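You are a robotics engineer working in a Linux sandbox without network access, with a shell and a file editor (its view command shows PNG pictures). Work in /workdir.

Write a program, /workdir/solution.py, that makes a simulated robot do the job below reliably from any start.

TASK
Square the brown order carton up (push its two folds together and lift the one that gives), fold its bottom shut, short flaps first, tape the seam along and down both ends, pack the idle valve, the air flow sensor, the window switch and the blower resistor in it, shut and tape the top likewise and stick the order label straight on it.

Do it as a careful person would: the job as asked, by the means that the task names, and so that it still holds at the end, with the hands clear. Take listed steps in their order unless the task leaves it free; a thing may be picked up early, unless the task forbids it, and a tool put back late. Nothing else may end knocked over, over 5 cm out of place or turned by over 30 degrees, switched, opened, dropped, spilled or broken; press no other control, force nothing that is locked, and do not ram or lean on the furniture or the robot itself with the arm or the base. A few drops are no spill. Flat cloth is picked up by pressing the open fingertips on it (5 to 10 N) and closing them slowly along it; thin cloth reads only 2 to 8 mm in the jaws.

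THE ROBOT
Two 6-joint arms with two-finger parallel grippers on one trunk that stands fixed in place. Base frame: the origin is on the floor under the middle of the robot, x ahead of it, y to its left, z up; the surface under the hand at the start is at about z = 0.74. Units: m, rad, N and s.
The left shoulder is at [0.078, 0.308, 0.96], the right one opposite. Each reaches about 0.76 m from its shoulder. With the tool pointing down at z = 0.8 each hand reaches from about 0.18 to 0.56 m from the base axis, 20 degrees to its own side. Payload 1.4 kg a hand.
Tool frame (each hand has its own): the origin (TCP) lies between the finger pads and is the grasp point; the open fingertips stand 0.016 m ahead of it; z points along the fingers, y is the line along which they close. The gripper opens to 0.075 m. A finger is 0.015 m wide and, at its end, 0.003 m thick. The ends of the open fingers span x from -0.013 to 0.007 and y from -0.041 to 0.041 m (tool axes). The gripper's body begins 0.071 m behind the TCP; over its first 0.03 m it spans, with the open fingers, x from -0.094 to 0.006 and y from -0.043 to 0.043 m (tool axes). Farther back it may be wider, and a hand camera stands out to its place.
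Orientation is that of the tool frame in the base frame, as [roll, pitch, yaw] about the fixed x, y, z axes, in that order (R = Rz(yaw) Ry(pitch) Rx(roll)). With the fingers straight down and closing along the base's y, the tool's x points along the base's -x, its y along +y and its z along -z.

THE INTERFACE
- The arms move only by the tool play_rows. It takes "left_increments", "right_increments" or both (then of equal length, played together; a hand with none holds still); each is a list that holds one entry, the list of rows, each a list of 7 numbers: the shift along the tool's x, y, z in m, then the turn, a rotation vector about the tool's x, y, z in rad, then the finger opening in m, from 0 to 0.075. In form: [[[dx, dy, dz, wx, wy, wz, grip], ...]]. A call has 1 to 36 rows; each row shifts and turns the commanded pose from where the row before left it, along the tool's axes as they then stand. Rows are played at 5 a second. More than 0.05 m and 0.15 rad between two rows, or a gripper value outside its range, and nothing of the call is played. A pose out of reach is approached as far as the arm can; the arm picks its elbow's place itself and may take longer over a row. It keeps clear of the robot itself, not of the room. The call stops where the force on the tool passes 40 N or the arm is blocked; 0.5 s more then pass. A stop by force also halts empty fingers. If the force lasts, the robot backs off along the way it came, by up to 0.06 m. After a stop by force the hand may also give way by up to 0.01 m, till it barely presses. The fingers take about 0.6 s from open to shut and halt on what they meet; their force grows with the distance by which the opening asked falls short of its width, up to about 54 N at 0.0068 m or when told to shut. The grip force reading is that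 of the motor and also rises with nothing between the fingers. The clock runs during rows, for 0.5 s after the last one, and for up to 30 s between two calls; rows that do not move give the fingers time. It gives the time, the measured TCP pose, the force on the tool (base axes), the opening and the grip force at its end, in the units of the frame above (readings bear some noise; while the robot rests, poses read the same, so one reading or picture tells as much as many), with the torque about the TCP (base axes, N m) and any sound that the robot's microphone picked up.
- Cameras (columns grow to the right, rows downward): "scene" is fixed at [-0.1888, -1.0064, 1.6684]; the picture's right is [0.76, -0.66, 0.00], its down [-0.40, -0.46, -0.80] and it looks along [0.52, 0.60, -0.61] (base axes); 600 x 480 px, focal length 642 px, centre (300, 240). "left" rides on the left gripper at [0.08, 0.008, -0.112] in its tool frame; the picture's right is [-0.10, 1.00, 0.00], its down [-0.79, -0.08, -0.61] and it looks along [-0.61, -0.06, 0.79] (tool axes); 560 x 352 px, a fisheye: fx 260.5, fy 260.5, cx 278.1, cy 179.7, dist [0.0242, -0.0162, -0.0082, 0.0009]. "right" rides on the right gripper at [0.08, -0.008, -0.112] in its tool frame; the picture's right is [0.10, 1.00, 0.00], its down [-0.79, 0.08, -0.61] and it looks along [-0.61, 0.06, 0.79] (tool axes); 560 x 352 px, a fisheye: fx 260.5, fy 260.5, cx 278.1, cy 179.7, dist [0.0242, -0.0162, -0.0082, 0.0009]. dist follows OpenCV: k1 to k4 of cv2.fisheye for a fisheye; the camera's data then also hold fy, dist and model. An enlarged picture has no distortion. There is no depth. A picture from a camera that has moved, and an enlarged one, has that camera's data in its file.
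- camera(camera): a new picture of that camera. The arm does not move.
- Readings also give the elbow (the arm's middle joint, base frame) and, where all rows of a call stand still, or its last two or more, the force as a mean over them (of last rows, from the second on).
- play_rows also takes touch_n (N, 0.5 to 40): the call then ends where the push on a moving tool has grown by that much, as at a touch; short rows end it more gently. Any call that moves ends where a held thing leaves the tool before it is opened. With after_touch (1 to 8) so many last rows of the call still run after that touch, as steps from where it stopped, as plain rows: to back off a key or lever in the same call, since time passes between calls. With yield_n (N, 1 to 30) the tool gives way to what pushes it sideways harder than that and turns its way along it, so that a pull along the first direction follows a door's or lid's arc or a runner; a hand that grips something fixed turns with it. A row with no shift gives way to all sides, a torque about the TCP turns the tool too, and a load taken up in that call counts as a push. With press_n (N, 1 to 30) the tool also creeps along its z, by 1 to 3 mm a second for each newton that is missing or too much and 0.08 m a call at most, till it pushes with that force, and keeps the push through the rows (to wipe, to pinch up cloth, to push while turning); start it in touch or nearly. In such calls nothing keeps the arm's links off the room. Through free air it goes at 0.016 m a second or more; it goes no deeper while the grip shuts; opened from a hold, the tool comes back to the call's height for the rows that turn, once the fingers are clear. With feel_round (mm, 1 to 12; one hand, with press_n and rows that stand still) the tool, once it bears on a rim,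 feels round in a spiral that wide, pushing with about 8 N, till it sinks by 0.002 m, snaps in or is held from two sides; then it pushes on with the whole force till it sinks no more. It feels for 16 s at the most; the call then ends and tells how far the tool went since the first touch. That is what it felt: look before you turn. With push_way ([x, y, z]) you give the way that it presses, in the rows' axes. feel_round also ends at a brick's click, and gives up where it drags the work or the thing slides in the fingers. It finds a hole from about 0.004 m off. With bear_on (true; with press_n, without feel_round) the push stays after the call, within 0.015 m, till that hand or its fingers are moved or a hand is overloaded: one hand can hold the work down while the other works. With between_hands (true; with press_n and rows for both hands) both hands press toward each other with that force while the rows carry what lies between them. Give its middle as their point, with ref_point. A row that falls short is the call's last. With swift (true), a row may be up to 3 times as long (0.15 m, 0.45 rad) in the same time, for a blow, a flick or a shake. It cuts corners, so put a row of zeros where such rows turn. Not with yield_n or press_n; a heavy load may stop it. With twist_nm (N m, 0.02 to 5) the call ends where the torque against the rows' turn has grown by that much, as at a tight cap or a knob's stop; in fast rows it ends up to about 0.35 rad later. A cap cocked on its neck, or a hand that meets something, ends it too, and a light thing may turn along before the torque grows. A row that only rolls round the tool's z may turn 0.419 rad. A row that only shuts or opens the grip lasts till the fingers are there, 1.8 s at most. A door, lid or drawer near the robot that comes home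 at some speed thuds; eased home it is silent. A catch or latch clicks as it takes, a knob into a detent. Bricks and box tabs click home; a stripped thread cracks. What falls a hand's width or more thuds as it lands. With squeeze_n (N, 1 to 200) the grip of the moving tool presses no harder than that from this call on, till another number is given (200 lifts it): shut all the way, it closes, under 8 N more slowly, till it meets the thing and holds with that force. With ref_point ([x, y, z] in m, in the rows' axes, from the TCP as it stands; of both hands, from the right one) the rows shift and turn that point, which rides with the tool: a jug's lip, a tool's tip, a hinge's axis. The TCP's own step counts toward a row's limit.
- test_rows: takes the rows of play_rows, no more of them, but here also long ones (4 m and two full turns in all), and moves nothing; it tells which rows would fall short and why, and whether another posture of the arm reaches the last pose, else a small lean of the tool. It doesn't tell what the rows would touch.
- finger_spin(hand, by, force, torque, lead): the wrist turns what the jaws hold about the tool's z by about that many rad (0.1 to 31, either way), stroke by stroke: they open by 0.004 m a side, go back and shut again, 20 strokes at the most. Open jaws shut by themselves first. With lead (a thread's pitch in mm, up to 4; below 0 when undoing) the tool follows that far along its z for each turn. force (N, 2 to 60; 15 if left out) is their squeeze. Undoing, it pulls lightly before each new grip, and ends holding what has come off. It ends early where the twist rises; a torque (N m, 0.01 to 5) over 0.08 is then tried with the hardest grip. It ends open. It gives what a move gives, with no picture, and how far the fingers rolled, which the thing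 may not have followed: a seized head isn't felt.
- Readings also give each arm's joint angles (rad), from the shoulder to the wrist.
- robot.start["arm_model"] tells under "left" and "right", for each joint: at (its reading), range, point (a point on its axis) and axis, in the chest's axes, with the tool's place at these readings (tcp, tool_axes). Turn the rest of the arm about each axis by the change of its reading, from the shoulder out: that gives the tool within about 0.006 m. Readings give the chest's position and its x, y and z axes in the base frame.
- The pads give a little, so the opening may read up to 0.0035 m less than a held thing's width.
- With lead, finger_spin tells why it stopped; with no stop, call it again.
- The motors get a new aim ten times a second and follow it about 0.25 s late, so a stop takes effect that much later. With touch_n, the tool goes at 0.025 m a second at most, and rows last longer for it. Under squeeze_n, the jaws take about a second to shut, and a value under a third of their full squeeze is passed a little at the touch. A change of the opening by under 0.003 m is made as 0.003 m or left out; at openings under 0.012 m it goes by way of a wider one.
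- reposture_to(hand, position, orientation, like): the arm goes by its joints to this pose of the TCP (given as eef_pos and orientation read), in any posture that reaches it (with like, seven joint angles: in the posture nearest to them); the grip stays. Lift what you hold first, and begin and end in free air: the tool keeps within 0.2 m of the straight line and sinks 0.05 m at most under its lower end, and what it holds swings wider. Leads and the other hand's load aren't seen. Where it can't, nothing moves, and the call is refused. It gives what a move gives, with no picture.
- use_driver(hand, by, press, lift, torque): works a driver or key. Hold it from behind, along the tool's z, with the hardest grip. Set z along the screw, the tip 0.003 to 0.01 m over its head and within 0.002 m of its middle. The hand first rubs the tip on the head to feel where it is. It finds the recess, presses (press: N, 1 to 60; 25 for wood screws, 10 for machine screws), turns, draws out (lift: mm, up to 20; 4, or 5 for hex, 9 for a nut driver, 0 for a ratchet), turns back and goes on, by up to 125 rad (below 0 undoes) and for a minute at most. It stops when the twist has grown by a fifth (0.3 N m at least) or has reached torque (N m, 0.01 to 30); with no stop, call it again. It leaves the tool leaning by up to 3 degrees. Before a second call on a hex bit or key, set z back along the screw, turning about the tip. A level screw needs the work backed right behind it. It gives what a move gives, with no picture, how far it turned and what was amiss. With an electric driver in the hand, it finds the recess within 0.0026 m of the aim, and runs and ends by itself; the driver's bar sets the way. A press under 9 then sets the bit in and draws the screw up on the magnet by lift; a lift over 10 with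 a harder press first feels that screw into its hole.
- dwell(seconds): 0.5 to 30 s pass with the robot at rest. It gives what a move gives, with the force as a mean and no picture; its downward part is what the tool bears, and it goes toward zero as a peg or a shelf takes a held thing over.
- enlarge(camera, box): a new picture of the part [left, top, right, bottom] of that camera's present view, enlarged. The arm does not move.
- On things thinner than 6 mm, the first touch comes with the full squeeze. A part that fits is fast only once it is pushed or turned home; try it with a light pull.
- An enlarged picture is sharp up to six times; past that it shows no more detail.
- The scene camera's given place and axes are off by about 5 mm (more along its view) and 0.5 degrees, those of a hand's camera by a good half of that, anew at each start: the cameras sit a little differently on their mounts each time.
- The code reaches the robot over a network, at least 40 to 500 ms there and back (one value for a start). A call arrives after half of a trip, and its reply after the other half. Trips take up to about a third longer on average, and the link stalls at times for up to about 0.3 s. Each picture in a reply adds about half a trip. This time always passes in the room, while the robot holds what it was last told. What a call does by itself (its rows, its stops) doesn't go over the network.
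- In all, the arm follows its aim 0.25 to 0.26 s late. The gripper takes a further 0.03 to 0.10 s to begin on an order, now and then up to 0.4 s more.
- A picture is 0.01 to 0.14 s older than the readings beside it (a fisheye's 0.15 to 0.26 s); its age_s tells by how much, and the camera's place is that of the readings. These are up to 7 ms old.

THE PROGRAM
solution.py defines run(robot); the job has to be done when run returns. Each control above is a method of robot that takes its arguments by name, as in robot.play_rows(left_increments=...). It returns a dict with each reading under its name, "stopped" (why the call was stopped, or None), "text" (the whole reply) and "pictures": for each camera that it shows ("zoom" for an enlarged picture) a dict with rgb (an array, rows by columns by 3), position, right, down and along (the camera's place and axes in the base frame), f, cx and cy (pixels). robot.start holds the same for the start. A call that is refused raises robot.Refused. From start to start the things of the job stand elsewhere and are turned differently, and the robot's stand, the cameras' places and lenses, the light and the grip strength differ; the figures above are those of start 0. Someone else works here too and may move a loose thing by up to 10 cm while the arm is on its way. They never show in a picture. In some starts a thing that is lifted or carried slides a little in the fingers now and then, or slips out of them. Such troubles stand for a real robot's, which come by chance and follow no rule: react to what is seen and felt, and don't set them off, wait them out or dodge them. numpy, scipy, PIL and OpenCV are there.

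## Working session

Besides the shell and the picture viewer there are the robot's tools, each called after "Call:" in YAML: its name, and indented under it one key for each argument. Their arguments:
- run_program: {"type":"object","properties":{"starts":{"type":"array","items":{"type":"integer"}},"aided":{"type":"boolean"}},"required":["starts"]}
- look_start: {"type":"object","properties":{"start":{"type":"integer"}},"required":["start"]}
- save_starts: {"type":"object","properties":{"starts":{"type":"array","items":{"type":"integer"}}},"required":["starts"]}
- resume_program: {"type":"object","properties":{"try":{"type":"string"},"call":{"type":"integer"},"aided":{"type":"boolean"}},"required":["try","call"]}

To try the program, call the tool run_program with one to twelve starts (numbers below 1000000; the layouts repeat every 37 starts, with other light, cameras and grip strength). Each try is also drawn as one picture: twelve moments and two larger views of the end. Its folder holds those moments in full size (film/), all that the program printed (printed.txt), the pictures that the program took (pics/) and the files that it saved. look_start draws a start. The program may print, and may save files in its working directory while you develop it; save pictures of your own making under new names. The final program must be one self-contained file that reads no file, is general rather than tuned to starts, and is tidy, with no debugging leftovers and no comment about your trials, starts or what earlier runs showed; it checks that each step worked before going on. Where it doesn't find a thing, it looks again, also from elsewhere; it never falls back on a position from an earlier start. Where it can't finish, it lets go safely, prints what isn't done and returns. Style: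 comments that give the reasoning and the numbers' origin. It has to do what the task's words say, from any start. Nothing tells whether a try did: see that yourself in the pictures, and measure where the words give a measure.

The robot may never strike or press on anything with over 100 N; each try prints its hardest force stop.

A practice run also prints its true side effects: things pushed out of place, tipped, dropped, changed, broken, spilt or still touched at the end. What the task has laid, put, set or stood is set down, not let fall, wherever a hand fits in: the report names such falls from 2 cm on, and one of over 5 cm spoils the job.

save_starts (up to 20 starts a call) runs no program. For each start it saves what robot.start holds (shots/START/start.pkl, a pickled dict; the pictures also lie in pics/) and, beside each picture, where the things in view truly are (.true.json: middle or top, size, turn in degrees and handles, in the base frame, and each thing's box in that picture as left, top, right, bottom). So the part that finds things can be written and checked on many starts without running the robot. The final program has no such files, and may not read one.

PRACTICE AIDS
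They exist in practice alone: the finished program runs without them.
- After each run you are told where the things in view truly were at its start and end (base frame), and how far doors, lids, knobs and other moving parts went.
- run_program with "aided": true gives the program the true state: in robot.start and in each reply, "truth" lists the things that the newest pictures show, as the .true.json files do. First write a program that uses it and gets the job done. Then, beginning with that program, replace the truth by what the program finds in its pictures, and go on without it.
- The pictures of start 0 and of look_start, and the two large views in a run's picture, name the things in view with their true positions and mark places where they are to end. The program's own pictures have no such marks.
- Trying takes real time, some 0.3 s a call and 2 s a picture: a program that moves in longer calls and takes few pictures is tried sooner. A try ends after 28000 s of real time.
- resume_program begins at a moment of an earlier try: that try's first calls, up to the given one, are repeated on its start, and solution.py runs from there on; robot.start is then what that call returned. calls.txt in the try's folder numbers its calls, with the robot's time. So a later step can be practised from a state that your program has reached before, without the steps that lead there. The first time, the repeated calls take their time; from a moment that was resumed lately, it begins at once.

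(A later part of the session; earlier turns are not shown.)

```bash
cd /workdir && cat dev/m_find.py && cat dev/m_pack.py
```

```text
# ------------------------------------------------------------------ finding the things

CELL = 0.004
GROUND = np.stack(np.meshgrid(np.arange(0.1, 1.1, CELL), np.arange(-1, 0.7, CELL), 0, indexing="ij"), -1)[:, :, 0]


def fused(views, stuff, height):
    """What the views say, from -1 to 1, about each cell of a level sheet. Near and steep views count most."""
    points, total, weight = GROUND + height * Z, 0, 1e-3
    for view in views:
        way = points - view.frame[:3, 3]
        evidence = view.sample(view.evidence(stuff), points) * (way[..., 2] / length(way) ** 2) ** 2
        total, weight = total + evidence, weight + np.abs(evidence)
    return total / weight


def blobs(mask, thinnest):
    """The cells of each connected patch, the largest first."""
    size = int(thinnest / CELL) | 1
    mask = cv2.morphologyEx(np.uint8(mask), cv2.MORPH_OPEN, cv2.getStructuringElement(cv2.MORPH_ELLIPSE, (size, size)))
    count, labels = cv2.connectedComponents(mask, connectivity=4)
    return sorted((GROUND[labels == k][:, :2] for k in range(1, count)), key=len, reverse=True)


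def rectangle(cells):
    """Middle, heading of the longer side, and both sides of the tightest rectangle."""
    middle, sides, angle = cv2.minAreaRect(np.float32(cells))
    return np.array([*middle, angle + 90 * (sides[0] < sides[1])]), np.sort(sides)[::-1]


def likest(found, sides, name):
    """The patch that is most like a rectangle with these sides."""
    misfits = [length(rectangle(cells)[1] / sides - 1) for cells in found]
    if min(misfits, default=1) > 0.45:
        raise Failed("the %s is not in sight" % name)
    return found[np.argmin(misfits)]


def within(outline, points):
    """How far points lie inside a convex outline that runs anticlockwise."""
    inward = unit(np.roll(outline, -1, 0) - outline) @ [[0, 1], [-1, 0]]
    return (points[..., :2] @ inward.T - dot(outline, inward)).min(-1)


class Finding(Seeing):

    outline = gun = carton = None             # the table's outline, the gun's frame, and the carton once it is open
    taped, packed = False, 0                  # the bottom, and how many parts

    def look(self, side):
        view = super().look(side)
        if self.outline is not None:
            view.mark_table(self.outline, self.table)
        return view

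    def find_all(self):
        views = self.survey()
        self.find_table(views)
        self.find_flat(views, level=0.008)
        self.find_sheet(views)
        self.find_gun(views)
        self.find_label(views)
        self.gun_home = self.gun
        if not self.find_parts(views, 4) and not self.look_for_parts(4, self.parts + [self.label]):
            raise Failed("not all four parts are in sight")

    def expect(self, carton):
        self.carton, self.solids["carton"] = carton, carton.boxes()

    def view_carton(self, again):
        """Pictures from each hand that has the carton in sight; a free hand goes to look if none has it whole."""
        points = np.vstack(corners_of(self.solids["carton"]))
        shares = {side: self.share_seen(side, arm.aim[None], points)[0] for side, arm in self.arm.items() if not arm.push.any()}
        views = []
        if again or max(shares.values()) < 0.8:
            side = RIGHT if again % 2 and not len(self.arm[RIGHT].load) or LEFT not in shares else LEFT
            views.append(self.look_at(side, points, 0.38, again))
            del shares[side]
        return views + [self.look(side) for side in shares if shares[side] > 0.4]

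    def fit_carton(self, patches, carton, shear):
        for spread in ((0.012, 0.012, 4, shear), (0.05, 0.05, 15, shear), (0.006, 0.006, 3, shear)):
            change, match = fit(patches, lambda *move: corners_of(carton.moved(*move).boxes()), np.zeros(4), spread)
            carton = carton.moved(*change)
            if match > 0.95 and length(change[:2]) < 0.025:
                break
        return sum(patch.under(corners_of(carton.boxes())).sum() for patch in patches), match, carton

    def gapes(self, views, carton):
        """For a carton just turned over: 1 if its opening is as unevenly lit as an inside (by 0.3 and more), -1 if as evenly as a wall."""
        opening = at(carton.frame, grid(np.linspace(-0.1, 0.1, 20), np.linspace(-0.065, 0.065, 14), [-carton.height]))
        lights = [view.sample(np.where(view.hidden, np.nan, view.light), opening[None], np.nan)
                  for view in views if unit(view.frame[:3, 3] - opening.mean(0))[2] > 0.4]
        spreads = [np.ptp(np.nanpercentile(light, (15, 85))) for light in lights if np.isfinite(light).sum() > 60]
        return np.clip((max(spreads, default=0.2) - 0.2) / 0.1, -1, 1) * (carton.frame[2, 2] < -0.5)

    def find_carton(self, rivals=(), shear=2.5, **folded):
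        """Put right where the carton stands and, till its flaps hold it, how far it is out of square. Rivals are other ways it may be.
        Gives how well its tape is seen, from -1 to 1."""
        self.carton.folded.update(folded)
        if self.taped or self.carton.folded[LEFT] >= 45:
            shear = self.carton.shear = 0
        self.solids["carton"] = [box for carton in (self.carton, *rivals) for box in carton.boxes()]
        for again in range(5):
            views = self.view_carton(again)
            for view in views:
                view.hide_boxes(self.boxes("carton", "sheet", "trunk"), nearer=length(self.carton.middle - view.frame[:3, 3]) + 0.08)
            patches = patches_of(views, "card", self.carton.middle, 0.25)
            fits = [self.fit_carton(patches, carton, shear) for carton in (self.carton, *rivals)]
            # Its outline is much the same whichever side it lies on, but its tape and its opening tell.
            strips = [Patch(view, "tape", self.carton.middle, 0.25) for view in views if min(self.carton.folded.values()) == 90]

            def tape(carton, ends):
                return np.concatenate([[0], *(strip.under(carton.tape(strip.frame[:3, 3], ends)) for strip in strips)])

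            scores = np.array([area * (1 + 0.06 * self.gapes(views, carton)) + tape(carton, False).sum() + 2 * tape(carton, True).sum()
                               for area, _, carton in fits])
            best = scores.argmax() if scores.max() > scores[0] + 0.012 * abs(fits[0][0]) else 0
            area, match, carton = fits[best]
            seen(self, views, carton, match); area < 6000 and print('  area', area); (rivals or strips) and print('  rivals', [(round(f[0]), round(float(self.gapes(views, f[2])), 1), round(tape(f[2], 0).sum()), round(tape(f[2], 1).sum()), round(float(agreement(tape(f[2], 0))), 2)) for f in fits])
            # A few hundred pixels of brown floor are no carton, and one that seems to have its opening up has to show it.
            sure = area > 2500 and abs(carton.shear) < 30 and (again > 1 or carton.frame[2, 2] > -0.5 or self.gapes(views, carton) > 0)
            if sure and match > 0.88 - 0.04 * again:
                self.expect(carton)
                return agreement(tape(carton, False))
        raise Failed("the carton does not stand as it should")

    def find_table(self, views):
        blue = [cells for cells in blobs(fused(views, "thing", self.table) < -0.6, 0.03) if len(cells) * CELL ** 2 > 0.02]
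        if not blue:
            raise Failed("the table is not in sight")
        self.outline = cv2.approxPolyDP(cv2.convexHull(np.float32(np.vstack(blue))), 0.008, True)[:, 0]
        self.on_table = within(self.outline, GROUND) > 0.004
        for view in views:
            view.mark_table(self.outline, self.table)

    def find_flat(self, views, level=0.0):
        """The flat carton, and from it the table's height where the views allow that."""
        cells = likest(blobs((fused(views, "card", self.table + 0.01) > 0.3) & self.on_table, 0.1), (0.41, 0.27), "flat carton")
        guess = np.r_[rectangle(cells)[0], self.table]
        # The dark slots between the flaps lie 0.035 from the middle, away from the fold that gives.
        slots = grid(np.arange(-0.045, -0.025, 0.001), (-0.11, -0.09, -0.07, 0.07, 0.09, 0.11), [0.012]).reshape(-1, 6, 3)
        contrast = np.array([[np.ptp(view.sample(np.where(view.hidden, np.nan, view.light), at(standing(*guess), slots * (way, 1, 1)), np.nan), 0)
                              for view in views] for way in (1, -1)])
        guess[2] += 180 * (np.nanmedian(contrast[1]) > np.nanmedian(contrast[0]))
        found, _ = fit(patches_of(views, "card", guess[[0, 1, 3]], 0.27, 8),
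                       lambda *place: corners_of(flat_boxes(standing(*place) @ pose(-SHORT / 2 * X))), guess, (0.006, 0.006, 1.5, level))
        self.table, self.flat = found[3], standing(*found) @ pose(-SHORT / 2 * X)
        self.solids["carton"] = flat_boxes(self.flat)

    def find_sheet(self, views):
        white = blobs((fused(views, "paper", self.table + 0.01) > 0.5) & self.on_table, 0.02)
        if not white:
            raise Failed("the instruction sheet is not in sight")
        # Its foot is the longest edge that faces the robot.
        hull = cv2.approxPolyDP(cv2.convexHull(np.float32(white[0])), 0.015, True)[:, 0]
        edges = np.roll(hull, -1, 0) - hull
        k = edges[:, 1].argmin()
        foot = standing(*(hull[k] + edges[k] / 2), heading(edges[k]) + 90, self.table)
        found, _ = fit(patches_of(views, "paper", at(foot, (0.07, 0, 0.13)), 0.3),
                       lambda *place: corners_of(sheet_boxes(foot @ standing(*place, 0))[:1]), np.zeros(3), (0.01, 0.02, 2))
        self.solids["sheet"] = sheet_boxes(foot @ standing(*found, 0))

    def find_gun(self, views):
        """The roll's hub is the broadest red thing on the table, and what is red beside that is the handle."""
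        height = self.table + GUN_HALF
        for view in views:
            view.hide_boxes(self.solids["sheet"][:1] + self.solids["carton"])
        roll = GROUND[self.on_table][cv2.blur(fused(views, "red", height + GUN_HALF), (15, 15))[self.on_table].argmax(), :2]
        red = roll - GROUND[fused(views, "red", height) > 0.3][:, :2]
        yaw = heading(red[np.abs(length(red) - 0.14) < 0.055].sum(0)) - 11
        guess = np.r_[roll - (rot(Z, yaw) @ ROLL)[:2], yaw]
        found, match = fit(patches_of(views, "gun", (*guess[:2], height), 0.19),
                           lambda *place: [at(standing(*place, height), solid) for solid in GUN_SHAPE], guess, (0.012, 0.012, 6))
        seen_gun(self, views, match, standing(*found, height))
        if match < 0.6:
            raise Failed("the tape gun is not in sight")
        self.expect_gun(standing(*found, height))

    def expect_gun(self, gun):
        self.gun, self.solids["gun"] = gun, gun_boxes(gun)

    def find_label(self, views):
        height = self.table + FEEDER_HEIGHT
        guess = rectangle(likest(blobs((fused(views, "paper", height) > 0) & self.on_table, 0.04), LABEL[:2], "label"))[0]
        found, _ = fit(patches_of(views, "paper", (*guess[:2], height), 0.1),
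                       lambda *place: [Box(standing(*place, height), -LABEL / 2, LABEL / 2).corners()], guess, (0.004, 0.004, 3))
        # The feeder hands the label out towards the worker.
        self.label = standing(*found[:2], wrap(found[2], 180), height)
        self.solids["feeder"] = feeder_boxes(self.label)

    def expect_parts(self, parts):
        self.parts, self.solids["parts"] = list(parts), [*map(part_box, parts)]

    def find_parts(self, views, count, region=True, pixels=700):
        """Whatever else lies on that region of the table and has a part's size. Tells whether there are that many.
        A part fills 200 to 600 pixels in each of up to five views, a seam or shadow far fewer."""
        height, found = self.table + PART[2] / 2, []
        known = self.boxes("trunk", "parts") + TRUNK[:1] + ([hull(self.carton.height).placed(self.carton.frame)] if self.carton else [])
        for view in views:
            view.hide_boxes(known + [Box(self.label, -LABEL / 2, LABEL / 2)])
        clear = np.min([box.distance(GROUND + height * Z) for box in known], 0) > 0.008
        for cells in blobs((fused(views, "part", height) > 0.4) & self.on_table & clear & region, 0.012):
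            sides = rectangle(cells)[1]
            if 0.0006 < len(cells) * CELL ** 2 < 0.009 and (sides > (0.04, 0.016)).all() and min(length(cells[0] - FOOT[side][:2]) for side in SIDES) < 0.85:
                # Two parts that nearly touch make one patch.
                shares = cv2.kmeans(np.float32(cells), 1 + int(sides[0] > 0.105), None, (cv2.TERM_CRITERIA_MAX_ITER, 20, 0), 3,
                                    cv2.KMEANS_PP_CENTERS)[1][:, 0]
                for own in (cells[shares == k] for k in set(shares)):
                    found.append(self.fit_part(views, standing(*own.mean(0), heading(np.linalg.eigh(np.cov(own.T))[1][:, 1]), self.table)))
        seen_parts(self, views, found)
        self.expect_parts([part for part, match, area in sorted(found, key=lambda fitted: -fitted[2]) if match > 0.15 and area > pixels][:count])
        return len(self.parts) == count

    def look_for_parts(self, count, near):
        """Ever wider round the places where parts were last known to be."""
        points = at_each(np.array(near), 0.07 * Box.SIGNS[::2] * (1, 1, 0)).reshape(-1, 3) * (1, 1, 0) + self.table * Z
        views, away = [], length(GROUND[:, :, None, :2] - np.array(near)[:, :2, 3]).min(-1)
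        for again in range(6):
            views.append(self.look_at(SIDES[again % 3 == 2], points, 0.4, again, self.boxes("trunk", "parts", "sheet", "gun")))
            if self.find_parts(views, count, away < 0.2 + 0.1 * again, 150):
                return True
        return False

    def fit_part(self, views, guess, turned=12):
        patches = patches_of(views, "part", at(guess, PART[2] / 2 * Z), 0.075)
        found, match = fit(patches, lambda x, y, yaw, *size: [part_box(guess @ standing(x, y, yaw, 0), size).corners()],
                           np.r_[0, 0, 0, PART - 0.01 * Y], (0.004, 0.004, turned, 0.002, 0.005, 0.002))
        part = guess @ standing(*found[:3], 0)
        return part, match, sum(patch.under([part_box(part, PART).corners()]).clip(0).sum() for patch in patches)

# ------------------------------------------------------------------ packing
# With its camera the hand is nearly as long as the carton. Only the right one reaches all of the
# bottom, and only with some grips. So a part that it cannot take that way is first laid ready for it.

def tilted(yaw, roll, pitch):
    return Rotation.from_euler("ZXY", np.c_[yaw, roll, pitch], degrees=True).as_matrix()


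PART_GRIPS = held_at(0.01 * Z, tilted(*grid((0, 180), (0, -10, 10), range(120, 241, 10)).T))
PART_BALLS = np.array([[x, 0, PART[2] / 2, PART[1] / 2] for x in (-0.02, 0.02)])
PART_TOP, PART_GYRATION = (PART[2] - 0.005) * Z, length(PART[:2]) / 12 ** 0.5
BOTTOM = 2 * CARD - WALL - CARD / 2           # its inside, in the carton's frame
# Two rows of two: where along the carton they go, and how far they are slid there. The second row
# shoves the first up to the near end, which leaves the far flap room to be creased right down.
ROWS, LANES = [(-0.063, 0), (0.012, 0.026)], np.array([-0.034, -0.024, 0.034, 0.044])


class Packing(Taping):

    last_lane = laid_ready = 0

    def shaft(self):
        """The carton with thick walls, which cannot slip between the hand's balls."""
        return [Box(self.carton.crease(edge), (-0.06, -0.14, -WALL), (CARD / 2, 0.14, FLAP)) for edge in INWARD] + self.boxes("carton")

    def plan_stowing(self, lanes):
        """For each grip the best tool pose in the next row, and its cost. The part may come down a little tilted."""
        along, slide = ROWS[self.packed // 2]
        x, y, yaw, roll, pitch = grid([along], lanes, (-12, 0, 12), (-9, 0, 9), range(-10, 11, 5)).T
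        height = BOTTOM + 0.003 + np.radians(np.abs(np.c_[pitch, roll])) @ PART[:2] / 2
        poses = self.carton.frame @ pose(np.c_[x, y, height], tilted(yaw, roll, pitch)) @ PART_GRIPS[:, None]
        liking = (yaw / 20) ** 2 + (roll / 20) ** 2 + (pitch / 20) ** 2 + 30 * (0.044 - np.abs(y))
        costs = np.max([[self.strain(RIGHT, pose(back * self.carton.frame[:3, 0]) @ options, self.shaft(), opening=0.055, alone=True)[1]
                         for options in poses] for back in {0, slide}], 0) + liking
        return poses[np.arange(len(poses)), costs.argmin(1)], costs.min(1)

    def part_costs(self, side, places, grips, but):
        """How hard each grip is on a part in each place, with one part out of the way."""
        poses, boxes = (places[:, None] @ grips).reshape(-1, 4, 4), self.boxes(self.solids["parts"][but])
        costs = [self.strain(side, pose(z * Z) @ poses, boxes, touching=0, opening=0.07, alone=True)[1] for z in (0, 0.055)]
        return np.maximum(*costs).reshape(len(places), -1)

    def take_part(self, side, k, grip):
        """It is looked at once more from just above."""
        arm, part = self.arm[side], self.parts[k]
        self.make_room(side)
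        self.go(side, pose(0.055 * Z) @ part @ grip, 0.07)
        self.settle(side, within=0.003)
        self.expect_parts(self.parts[:k] + self.parts[k + 1:])
        view = self.look(side)
        view.hide_boxes(self.boxes("trunk"), margin=0)
        found, match, _ = self.fit_part([view], part, 3)
        seen_parts(self, [view], [(found, match), (part, 0)])
        if match < 0.2 or np.greater(apart(found, part), (0.016, 0.35)).any():
            raise Missed("a part has been moved")
        self.line({side: [pose(0.04 * Z) @ found @ grip, found @ grip]}, pace=0.012)
        self.grasp(side, (0.008, 0.066), 30)
        arm.load = np.c_[at(inv(grip), PART_BALLS[:, :3]), PART_BALLS[:, 3]]
        self.line({side: pose(0.05 * Z) @ found @ grip}, pace=0.012)
        print('gap', arm.gap)

    def stow(self, T):
        """Straight up from the pose in the carton. Higher up the hand has to lean away from its shoulder."""
        down = pose(ROWS[self.packed // 2][1] * self.carton.frame[:3, 0]) @ T
        tip = at(down, TIP)
        outward = unit((tip - FOOT[RIGHT]) * (1, 1, 0))
        options = np.array([held_at(tip + share * (self.carton.middle - tip) * (1, 1, 0), rot(cross(outward, Z), lean) @ T[:3, :3])
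                            for share in (0, 0.2, 0.4, 0.6) for lean in range(0, 41, 4)])
        steps = [pose(z * Z) @ options for z in (0.205, 0.16, 0.12, 0.08, 0.04)] + [down[None], T[None]]
        way, cost = self.choose(RIGHT, steps, [self.shaft()] * len(steps), opening=0.055, alone=True)
        note(self, RIGHT, way, [cost])
        self.set_down(RIGHT, way, 0.03)

    def pick_costs(self):
        """By side, part and grip."""
        return np.array([[self.part_costs(side, part[None], PART_GRIPS, k)[0] for k, part in enumerate(self.parts)] for side in SIDES])

    def free_part(self, k):
        """Make a part easier to take: move the carton out of the arm's way, drag the part nearer, or push it round.
        For far out the hand has to lean, and then the jaws only get round a part that points towards it."""
        part, box, shape = self.parts[k], self.solids["parts"][k], hull(self.carton.height)

        def reaching(place):
            return min(self.plan_drag(side, at(part, [PART_TOP]), self.boxes("carton", box) + [shape.placed(place)])[1] for side in SIDES)

        def taking(places):
            return np.min([self.part_costs(side, places, PART_GRIPS[::2], k).min(1) for side in SIDES], 0)

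        aside = self.better_place(self.carton.frame, self.places([heading(self.carton.frame[:3, 0])])[0][::3], reaching, 3)
        if aside is not None:
            return self.move_towards(aside)
        moved = self.draw_in(part, [box], PART_TOP + 0.006 * unit(part[:3, 3] * (1, 1, 0)) @ part[:3, :3], 6, taking)
        if moved is part:
            places = part @ all_standing((-0.02, 0, 0.02), (-0.02, 0, 0.02), range(-80, 81, 20), 0)
            moved = self.shove(part, box, PART_GYRATION, places[(taking(places) + 10 * remoteness(places, part)).argmin()], [box])
        self.expect_parts(self.parts[:k] + [moved] + self.parts[k + 1:])
        if not self.look_for_parts(len(self.parts), self.parts + [part]):
            raise Missed("a part is not in sight")

    def lay_ready(self, k, wanted, site, bearable=np.inf):
        """Move a part to where it is clear of the carton's site, and the right hand can take it with one of the wanted grips.
        bearable: the cost of having to move it once more."""
        for attempt in range(8):
            part, picks = self.parts[k], self.pick_costs()[:, k]
            if picks.min() < 5 + attempt:
                break
            self.free_part(k)
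            k = length(np.array(self.parts)[:, :3, 3] - part[:3, 3]).argmin()
        else:
            raise Failed("a part is out of reach")
        places = all_standing(np.arange(0.2, 0.6, 0.03), np.arange(-0.5, 0.4, 0.03), range(0, 360, 20), self.table)
        others = self.boxes(self.solids["parts"][k]) + [hull(self.carton.height).placed(self.carton.frame)]
        places = places[np.min([box.distance(places[:, :3, 3]) for box in others] + [within(self.outline, places[:, :3, 3]) + 0.01], 0) > 0.055]
        second, plans = np.argsort(wanted)[:4], []
        later = np.minimum((self.part_costs(RIGHT, places, PART_GRIPS[second], k) + wanted[second]).min(1), bearable) + remoteness(places, part)
        later += sum(over(0.1 - box.distance(places[:, :3, 3]), 0.035) for box in [hull(self.carton.height).placed(site), *self.solids["gun"]])
        for side, taking in zip(SIDES, picks):
            first = np.argsort(taking)[:10]
            costs = self.part_costs(side, places, PART_GRIPS[first], k) + taking[first] + later[:, None]
            best, grip = np.unravel_index(costs.argmin(), costs.shape)
            plans.append((costs.min(), side, places[best], PART_GRIPS[first[grip]]))
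        cost, side, place, grip = min(plans, key=lambda plan: plan[0])
        note(self, side, [place @ grip], [cost - wanted.min()])
        self.take_part(side, k, grip)
        self.set_down(side, [pose(z * Z) @ place @ grip for z in (0.05, 0.001)])
        self.expect_parts(self.parts + [place])

    def pack_next(self):
        """Stow a part, or lay one ready. One that is hard to take comes first, while the carton can still be carried."""
        self.to_workplace(self.working_costs)
        poses, wanted = self.plan_stowing(LANES[(LANES * self.last_lane < 0) | (self.packed % 2 == 0)])
        picks = self.pick_costs()
        costs = picks[SIDES.index(RIGHT)] + wanted
        k, grip = np.unravel_index(costs.argmin(), costs.shape)
        ease = picks.min((0, 2))
        if max(ease.max() - 5, costs.min() - wanted.min() - 2.5) > self.laid_ready:
            self.laid_ready += 1
            return self.lay_ready(ease.argmax() if ease.max() > 5 else ease.argmin(), wanted, self.carton.frame)
        note(self, RIGHT, [poses[grip]], [costs.min() - wanted.min()])
        self.take_part(RIGHT, k, PART_GRIPS[grip])
        self.stow(poses[grip])
        self.packed, self.laid_ready, self.last_lane = self.packed + 1, 0, at(inv(self.carton.frame) @ poses[grip], TIP)[1]
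        self.find_carton(); TRACE and (cam(self, RIGHT), parts_true(self))

    def handle_part(self, action, *arguments):
        """After a mishap the parts are looked for anew."""
        known = list(self.parts)
        try:
            action(*arguments)
        except Missed as trouble:
            print('MISSED', trouble)
            lost = [pose(arm.tip) for arm in self.arm.values() if arm.held and not arm.holding]
            inside = hull(WALL, 0.3).placed(self.carton.frame).distance(self.arm[RIGHT].tip) < 0.03
            self.let_go()
            self.find_carton()
            if not self.look_for_parts(4 - self.packed, known + lost):
                if not (self.taped and inside) or len(self.parts) < 3 - self.packed:
                    raise Failed("a part is not in sight")
                self.packed += 1              # it has fallen into the carton

    def stand_up(self):
        """Parts that lie where the carton has to stand are first moved aside."""
        self.solids["parts"] = []
        site, ideal = self.workplace()
        self.expect_parts(self.parts)
        for _ in range(4):
            if self.workplace()[1] < ideal + 2:
                break
            k = hull(self.carton.height).placed(site).distance(np.array(self.parts)[:, :3, 3]).argmin()
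            self.handle_part(self.lay_ready, k, 1 + PART_GRIPS[:, 2, 2], site, 2)
        self.to_workplace(self.working_costs)

    def pack(self):
        for _ in range(30):
            if self.packed == 4:
                return
            self.handle_part(self.pack_next)
        raise Failed("not all parts can be packed")
```

```bash
cd /workdir && cat dev/m_label.py && cat dev/m_plan.py
```

```text
# ------------------------------------------------------------------ the label
# Held by its free end, the tab, it bends a third of the way along, and the rest droops by 15 degrees.

TAB, REST, DROOP = LABEL[0] / 3, LABEL[0] * 2 / 3, 15
# Ways to hold the tab: place along its edge, turn on it and which way round. The jaws take 0.018 of the 0.024 that overhang.
TAB_HOLDS = grid((-0.02, 0, 0.02), range(-45, 46, 15), (1, -1))
TAB_WAYS = arm_plane(np.radians(TAB_HOLDS[:, 1]))[0]
TAB_GRIPS = held_at(TAB_HOLDS[:, :1] * Y + (0.018 - TAB - 0.007 * np.abs(TAB_WAYS[:, 1:2])) * X, frame_zy(TAB_WAYS, TAB_HOLDS[:, 2:] * Z))


def tab_frame(bend):
    """On the bend, turned with the tab, in the frame of the lying label."""
    return pose((TAB - LABEL[0] / 2) * X, rot(Y, bend))


def hanging_boxes(tab, droop=DROOP):
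    half = LABEL[1] / 2
    return [Box(tab, (-TAB, -half, 0), (0, half, 0)), Box(tab @ pose(R=rot(Y, droop)), (0, -half, 0), (REST, half, 0))]


class Labelling(Packing):

    label_hold = None                         # once it is off the feeder: the hand, its grip and the bend to lay it with

    def look_for_label(self):
        points = Box(self.label, -LABEL / 2, LABEL / 2).corners()
        side = min(SIDES, key=lambda side: length(points[0] - FOOT[side]))
        self.make_room(side)
        self.find_label([self.look_at(side, points, 0.25, again) for again in range(2)])

    def bend_costs(self, side, labels, bends, boxes):
        """For each label and grip the best bend of the tab, and its cost there and with the label lifted."""
        poses = np.array([[labels[:, None] @ pose(lift) @ tab_frame(bend) @ TAB_GRIPS for bend in bends] for lift in (0 * Z, 0.025 * X + 0.085 * Z)])
        costs = self.strain(side, poses, boxes, touching=10, opening=0.02, alone=True)[1].max(0)
        costs += (np.array(bends)[:, None, None] / 40) ** 2
        return np.array(bends)[costs.argmin(0)], costs.min(0)

    def plan_label(self, frame):
        """It goes amid either long flap, either way round, as the sheet shows it."""
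        places = np.array([frame @ standing(0, y, yaw, CARD / 2) for y in (FLAP / 2, -FLAP / 2) for yaw in (0, 180)])
        boxes, plans = self.boxes("carton") + [hull(WALL, CARD / 2).placed(frame)], []
        for side in SIDES:
            first, taking = self.bend_costs(side, self.label @ pose([0 * X, -0.03 * X - 0.015 * Z]), (10, 20, 30), boxes)
            last, laying = self.bend_costs(side, places, (22, 32, 42), boxes)
            laying += over(length(places[:, None, :2, 3] - FOOT[other(side)][:2]) - 0.62, 0.04)       # the other hand has to help
            costs = taking.max(0) + laying + 15 * np.abs(TAB_HOLDS[:, 0]) + (TAB_HOLDS[:, 1] / 50) ** 2
            place, hold = np.unravel_index(costs.argmin(), costs.shape)
            plans.append((costs.min(), side, TAB_GRIPS[hold], first[0, hold], places[place], last[place, hold]))
        return min(plans, key=lambda plan: plan[0])

    def take_label(self, side, grip, bend):
        T, ahead = self.label @ tab_frame(bend) @ grip, self.label[:3, 0]
        self.make_room(side)
        self.go(side, pose(-0.03 * ahead) @ T, 0.055)
        self.line({side: T}, pace=0.008)
        self.settle(side)
        self.set_grip(side, 0, 6, squeeze_n=200)
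        self.line({side: pose(0.012 * ahead + 0.07 * Z) @ T}, pace=0.005)

    def true_grip(self, side, grip):
        """How the label really hangs in the jaws, as the other hand sees it. Held beside its middle, it twists by some 10 degrees."""
        def slip(x, y, yaw, twist):
            return standing(x, y, yaw, 0) @ pose(R=rot(X, twist))

        arm = self.arm[side]
        tab, load, arm.load = arm.tool @ inv(grip), arm.load, arm.load[:0]
        self.solids["label"], views = hanging_boxes(tab), []
        for again in range(5):
            views.append(self.look_at(other(side), np.vstack(corners_of(self.solids["label"])), 0.25, again))
            found, match = fit(patches_of(views, "paper", at(tab, 0.02 * X), 0.1),
                               lambda droop, *move: corners_of(hanging_boxes(tab @ slip(*move), droop)),
                               np.array([DROOP, 0, 0, 0, 0]), (3, 0.005, 0.005, 5, 6), 30)
            print('  hanging', found, match); DRY or cv2.imwrite('seen%04d.jpg' % NCALL[0], overlay(views[-1], hanging_boxes(tab @ slip(*found[1:]), found[0])))
            if again and match > 0.95 - 0.12 * again:
                del self.solids["label"]
                return inv(slip(*found[1:])) @ grip
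        del self.solids["label"]
        raise Missed("the label does not hang in the jaws")

    def lay_label(self, place, side, grip, bend):
        """Its far edge comes down first, where it belongs, and the hand swings round that edge. Then the other
        hand presses it on, so that the glue lets go of the lower finger."""
        helper, ahead = other(side), place[:3, 0]
        swing = [pose(REST * ((1 - np.cos(angle)) * ahead + np.sin(angle) * Z)) @ place @ tab_frame(bend)
                 for angle in np.radians(np.linspace(bend + DROOP, 0, 5))]
        balls = at(inv(grip) @ pose(R=rot(Y, DROOP)), grid((0.01, 0.04, 0.065), (-0.025, 0.025), [0]))
        self.arm[side].load = np.c_[balls, np.full(len(balls), 0.018)]
        self.go(side, pose(0.035 * Z) @ swing[0] @ grip)
        grip = self.true_grip(side, grip)
        self.line({side: pose(0.02 * Z) @ swing[0] @ grip}, pace=0.005)
        self.settle(side, within=0.001)
        self.line({side: swing[0] @ grip}, pace=0.003)
        self.line({side: [tab @ grip for tab in swing]}, pace=0.003)
        save(self, 'laid')
        spots = at(place, grid((0.03, 0.045), (-0.02, 0, 0.02), [0]))
        options = np.concatenate([poking(spot, attitudes(helper, spot, range(-20, 61, 10)), Z) for spot in spots])
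        press = self.beside(helper, options, 0.03, self.boxes(), 0, swept(side, [swing[-1] @ grip], self.arm[side].load))
        self.go(helper, pose(0.03 * Z) @ press, 0)
        self.press_on(helper, press)
        # The hand rises as it opens, so that the lower finger stays where it is.
        opened = pose(0.008 * swing[-1][:3, 2]) @ swing[-1] @ grip
        self.line({side: opened}, pace=0.002, grip={side: 0.016})
        self.line({side: pose(-0.04 * swing[-1][:3, 0]) @ opened}, pace=0.004)
        self.line({helper: pose(0.03 * Z) @ press}, pace=0.006, push={helper: 0 * Z})

    def press_on(self, side, T):
        self.line({side: T}, pace=0.006)
        self.stay([side], 5, push={side: -8 * Z})

    def smooth_label(self):
        """A fingertip presses on all of it in turn; a stroke would drag the carton along."""
        place = self.carton.frame @ self.label_on_carton
        moves = pose(grid((0.044, 0, -0.044), (0, -0.025, 0.025), [0]) @ place[:3, :3].T)
        plans = [(*self.easiest(side, poking(place[:3, 3], attitudes(side, place[:3, 3], range(-20, 51, 10), (-15, 0, 15)), Z),
                                moves, self.boxes(), touching=4, opening=0, alone=True), side) for side in SIDES]
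        T, cost, side = min(plans, key=lambda plan: plan[1] + plan[0][2, 2])
        note(self, side, [T], [cost])
        self.make_room(side)
        self.go(side, pose(0.03 * Z) @ moves[0] @ T, 0)
        for move in moves:
            self.line({side: pose(0.015 * Z) @ move @ T}, pace=0.012)
            self.press_on(side, move @ T)
            trace(self, side, 'press')
            self.line({side: pose(0.015 * Z) @ move @ T}, pace=0.005, push={side: 0 * Z})
        self.check_label(place)

    def check_label(self, place):
        points, views = Box(place, -LABEL / 2, LABEL / 2).corners(), []
        for side in SIDES:
            self.make_room(side)
            views.append(self.look_at(side, points, 0.3))
            found, match = fit(patches_of(views, "paper", place[:3, 3], 0.1), lambda *move: [Box(place @ standing(*move, 0), -LABEL / 2, LABEL / 2).corners()],
                               np.zeros(3), (0.006, 0.006, 4))
            print('  label', found, match); label_true(self, side)
            if match > 0.8 and abs(found[2]) < 6:
                return
        raise Failed("the label does not sit straight on the carton")

    def fetch_label(self):
        """First the carton is shoved to where both hands reach its top."""
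        for _ in range(4):
            frame = self.carton.frame
            places, room = self.places(heading(frame[:3, 0]) + np.array([-15, 0, 15, 30]))
            goal = self.better_place(frame, places[np.argsort(over(0.1 - room, 0.04) + 6 * remoteness(places, frame))[:150:10]],
                                     lambda place: self.plan_label(place)[0], 1.5)
            if goal is None:
                break
            self.shove_carton(goal)
        self.look_for_label()
        cost, side, grip, first, place, last = self.plan_label(self.carton.frame)
        note(self, side, [self.label @ tab_frame(first) @ grip, place @ tab_frame(last) @ grip], [cost])
        self.take_label(side, grip, first)
        self.label_on_carton, self.label_hold = inv(self.carton.frame) @ place, (side, grip, last)

    def stick_label(self):
        if self.label_hold is None:
            self.fetch_label()
        if self.arm[self.label_hold[0]].grip == 0:
            self.lay_label(self.carton.frame @ self.label_on_carton, *self.label_hold)

# ------------------------------------------------------------------ choosing poses and ways

def grid(*values):
    return np.stack(np.meshgrid(*values, indexing="ij"), -1).reshape(-1, len(values)).astype(float)


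def over(excess, tolerance):
    """A cost that is 0 without excess and 1 at the tolerance."""
    return (np.maximum(excess, 0) / tolerance) ** 2


def attitudes(side, point, leans=range(-30, 81, 10), swings=range(-45, 46, 15), rolls=range(-105, 106, 15)):
    """Tool orientations near a point: leaning away from the shoulder, swung to the side and rolled (degrees)."""
    lean, swing, roll = grid(leans, swings, rolls).T
    q = np.stack([heading(point - FOOT[side]) + 0 * lean, 0 * lean, 0 * lean, 180 - lean, swing, roll], -1)
    return forward(side, np.radians(q))[:, :3, :3]


def rise(R, normal):
    """By how many degrees the shut fingers rise from a face that their tips touch."""
    return np.degrees(np.arcsin((unit(RIDGE_WAY) @ np.swapaxes(R, -1, -2) @ normal).min(-1)))


def slippery(R, normal):
    """A cost: fingertips that meet a face with their straight edge foremost slide on it."""
    return over(-R[:, :, 0] @ normal - 0.1, 0.25)


def poking(point, R, normal):
    """Tool poses that put the foremost corner of the shut fingertips on a point of a face."""
    corners = RIDGE_START @ np.swapaxes(R, 1, 2)
    return pose(point - corners[np.arange(len(R)), (corners @ normal).argmin(1)], R)


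def swept(side, way, *load):
    """The balls (x, y, z, radius) that an arm fills on its way."""
    centres, radii = body_balls(side, inverse(side, np.array(way))[0], 0.022, *load)
    return np.c_[centres.reshape(-1, 3), np.tile(radii, len(way))]


def crowding(side, q, opening, taken):
    """A cost for postures that come near such balls. The robot keeps its arms some 0.03 apart."""
    centres, radii = body_balls(side, q, opening)
    free = (cdist(centres.reshape(-1, 3), taken[:, :3]) - taken[:, 3]).min(1).reshape(len(q), -1) - radii
    return (np.maximum(0.04 - free.min(1), 0) / 0.025) ** 3


def other(side):
    return LEFT if side == RIGHT else RIGHT


class Planner(Arms):
    """Arms that know what stands round them."""

    def __init__(self, robot):
        super().__init__(robot)
        self.table = 0.74
        self.solids = {"trunk": TRUNK}

    def boxes(self, *without):
        """All solids but these, given by name or as boxes."""
        return [box for name, boxes in self.solids.items() for box in boxes if name not in without and box not in without]

    def gaps(self, side, q, boxes, opening=None, alone=False, load=None):
        """The centre of each ball of the arm and how clear it is of the table, the boxes and the other arm."""
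        arm, mate = self.arm[side], self.arm[other(side)]
        load = arm.load if load is None else load
        centres, radii = body_balls(side, q, arm.grip if opening is None else opening, load)
        free = centres[..., 2] - self.table
        for box in boxes:
            free = np.minimum(free, box.distance(centres))
        # The hand and its load may also meet their own upper arm, whose balls come last.
        riding = len(FINGER) * 2 + len(PALM) + len(load)
        own = length(centres[..., :riding, None, :] - centres[..., None, -4:, :]) - radii[-4:]
        free[..., :riding] = np.minimum(free[..., :riding], own.min(-1))
        if not alone:
            balls, sizes = body_balls(mate.side, mate.q, mate.grip, mate.load)
            free = np.minimum(free, (cdist(centres.reshape(-1, 3), balls) - sizes).min(-1).reshape(free.shape))
        return centres, free - radii

    def strain(self, side, poses, boxes, touching=2, **how):
        """Joint angles, and a cost that passes 1 as a joint nears its limit or a ball, but the first few, a box."""
        q, room = inverse(side, poses)
        cost = over(0.2 - room, 0.12) + 100 * (room < 0)
        near = room > -0.1
        free = self.gaps(side, q[near], boxes, **how)[1][:, touching:]
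        cost[near] += ((np.maximum(0.025 - free, 0) / 0.018) ** 3).max(-1)
        return q, cost

    def choose(self, side, steps, boxes=None, liking=None, **how):
        """One pose from each step's options, so that the whole way is easy, clear and smooth. Gives its worst cost too."""
        total = before = None
        trail = []
        for k, options in enumerate(steps):
            q, cost = self.strain(side, options, boxes[k] if boxes else self.boxes(), **how)
            cost = cost + (liking[k] if liking else 0)
            keep = np.argsort(cost)[:400]
            q, cost = q[keep], cost[keep]
            onward = np.zeros((len(q), 1)) if k == 0 else total + 3 * cdist(q, before, "sqeuclidean")
            trail.append((options[keep], cost, onward.argmin(1)))
            total, before = cost + onward.min(1), q
        way, worst, index = [], 0, total.argmin()
        for options, cost, came_from in trail[::-1]:
            way, worst, index = [options[index]] + way, max(worst, cost[index]), came_from[index]
        return way, worst

    def easiest(self, side, options, moves, boxes, liking=0, **how):
        """The option that is best at its worst when it is carried through these moves, and that cost."""
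        costs = np.zeros(len(options))
        for k, move in enumerate(moves):
            hopeful = np.argsort(costs + liking)[:600 if k else None]
            costs[np.setdiff1d(np.arange(len(costs)), hopeful)] = np.inf
            costs[hopeful] = np.maximum(costs[hopeful], self.strain(side, move @ options[hopeful], boxes, **how)[1])
        return options[(costs + liking).argmin()], (costs + liking).min()

    def beside(self, side, options, lift, boxes, opening, taken):
        """The easiest of these poses, reached from that high above, that keeps off the balls taken by the other arm."""
        q, cost = self.strain(side, options, boxes, touching=4, opening=opening, alone=True)
        cost += self.strain(side, pose(lift * Z) @ options, boxes, touching=4, opening=opening, alone=True)[1]
        good = np.argsort(cost)[:2500]
        cost = cost[good] + crowding(side, q[good], opening, taken) + (1 + options[good, 2, 2])
        note(self, side, [options[good[cost.argmin()]]], [cost.min()])
        return options[good[cost.argmin()]]

    def route(self, side, goal, opening):
        """A clear joint path: the shortest way through a cloud of postures, checked link by link."""
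        arm, boxes = self.arm[side], self.boxes()
        ends = np.array([arm.q, goal])
        opening = max(opening, arm.grip)
        end_centres, end_free = self.gaps(side, ends, boxes, opening)

        def link(a, b, step):
            return np.linspace(a, b, 2 + int(np.abs((b - a) * SWEEP).max() / step))

        def clear(a, b, margin):
            # The ends may lie close to something, so the margin opens like a funnel from them.
            centres, free = self.gaps(side, link(a, b, 0.008), boxes, opening)
            funnel = (end_free[:, None] + 0.2 * length(centres - end_centres[:, None])).min(0)
            return (free > np.minimum(margin, funnel - 0.004)).all()

        random = np.random.default_rng(0)
        tools = forward(side, ends)[random.integers(2, size=150)]
        away = random.uniform((-0.1, -0.1, 0), (0.06, 0.1, 0.25), (150, 3)) - 0.05 * tools[:, :3, 2]
        backed, room = inverse(side, pose(away * random.uniform(0.2, 1, (150, 1))) @ tools)
        loose = ends[0] + random.uniform(size=(150, 1)) * (goal - ends[0]) + random.normal(0, 0.35, (150, 6))
        raised = [q - (0, shoulder, 0, 0, 0, 0) for q in np.linspace(*ends, 5) for shoulder in (0.2, 0.4, 0.6, 0.8)]
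        # A long way over something is found sooner among few postures.
        clouds = [np.vstack([backed[room > 0.03][:count], np.clip(more, LOW + 0.1, HIGH - 0.1)]) for count, more in ((150, loose), (12, raised))]
        for margin, cloud in product((0.03, 0.015, 0.005), clouds):
            nodes = np.array([*ends, *(q for q in cloud if clear(q, q, margin))]) if not clear(*ends, margin) else ends
            lengths = cdist(nodes * SWEEP, nodes * SWEEP) + 0.02
            for _ in range(300):
                before = dijkstra(lengths, indices=0, return_predecessors=True)[1]
                if before[1] < 0:
                    break
                chain = [1]
                while chain[0]:
                    chain.insert(0, before[chain[0]])
                links = list(zip(chain, chain[1:]))
                blocked = [pair for pair in links if not clear(*nodes[list(pair)], margin)]
                if not blocked:
                    return [q for pair in links for q in [*link(*nodes[list(pair)], 0.03)[1:], nodes[pair[1]]]]
                for pair in blocked:
                    lengths[pair] = 0
        raise Missed("the %s arm finds no clear way" % side)

    def go(self, side, T, opening=None):
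        """Through free air to a pose. The jaws shut only half way there, or they could catch again what they have let go."""
        arm = self.arm[side]
        opening = arm.grip if opening is None else opening
        goal, room = inverse(side, T)
        if room < -0.05:
            raise Missed("the %s arm cannot reach" % side)
        path = self.route(side, np.clip(goal, LOW, HIGH), opening)
        openings = np.where(np.arange(len(path) + 1) < len(path) / 2, max(opening, arm.grip), opening)
        self.play({side: path}, push={side: 0 * Z}, grip={side: openings})
        if apart(arm.tool, T)[0] > 0.05:
            arm.slacken()
            self.command_afresh(arm)
            raise Missed("the %s arm is blocked on its way" % side)

    def go_both(self, poses):
        """With shut jaws. The arm whose goal is the clearer of the other arm goes first."""
        room = {side: self.gaps(side, inverse(side, T)[0], [], 0)[1][6:].min() for side, T in poses.items()}
        first = max(room, key=room.get)
        if room[first] < 0.02:
            self.make_room(first)
        for side in (first, other(first)):
            self.go(side, poses[side], 0)

    def park(self, side):
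        """Drawn in and turned outward, high above the table."""
        T = forward(side, np.radians([-5 if side == LEFT else -35, -15, 85, 75, 0, 0]))
        if apart(T, self.arm[side].aim)[0] > 0.01:
            self.go(side, T)

    def make_room(self, side):
        self.park(other(side))

    def set_down(self, side, way, short=np.inf):
        """Down along these poses, open just enough unless the hand stays that far short, and back."""
        arm = self.arm[side]
        self.go(side, way[0])
        self.settle(side, within=0.003)
        self.line({side: way[1:]}, pace=0.008)
        trace(self, side, 'down %.4f' % arm.gap)
        if arm.tool[2, 3] > way[-1][2, 3] + short:
            self.line({side: way[-2::-1]}, pace=0.014)
            raise Missed("something is in the way")
        arm.empty()
        self.stay([side])
        self.set_grip(side, min(max(arm.gap, 0.04) + 0.016, OPEN))
        self.line({side: way[-2::-1]}, pace=0.014)

    def let_go(self):
        """After a mishap: stop pushing, draw the hands up, put back what they still hold, and park them."""
        for side, arm in self.arm.items():
            if not (arm.holding and len(arm.load)):
                arm.empty()
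                with suppress(Failed):
                    self.set_grip(side, min(arm.gap + 0.02, OPEN) if arm.gap > 0.001 else 0, push={side: 0 * Z})
            with suppress(Failed):
                for _ in range(4):            # till no finger can be hooked under a flap
                    self.line({side: pose(0.03 * Z - 0.02 * arm.aim[:3, 2]) @ arm.aim}, pace=0.008, push={side: 0 * Z})
                    if self.gaps(side, arm.q, self.solids.get("carton", []), alone=True)[1].min() > 0.03:
                        break
        for side in SIDES + SIDES:            # the first may have to wait for the second
            with suppress(Failed):
                if self.arm[side].holding:
                    self.set_down(side, [pose(z * Z) @ self.arm[side].taken_at for z in (0.05, 0)])
                self.arm[side].empty()
                self.park(side)
```

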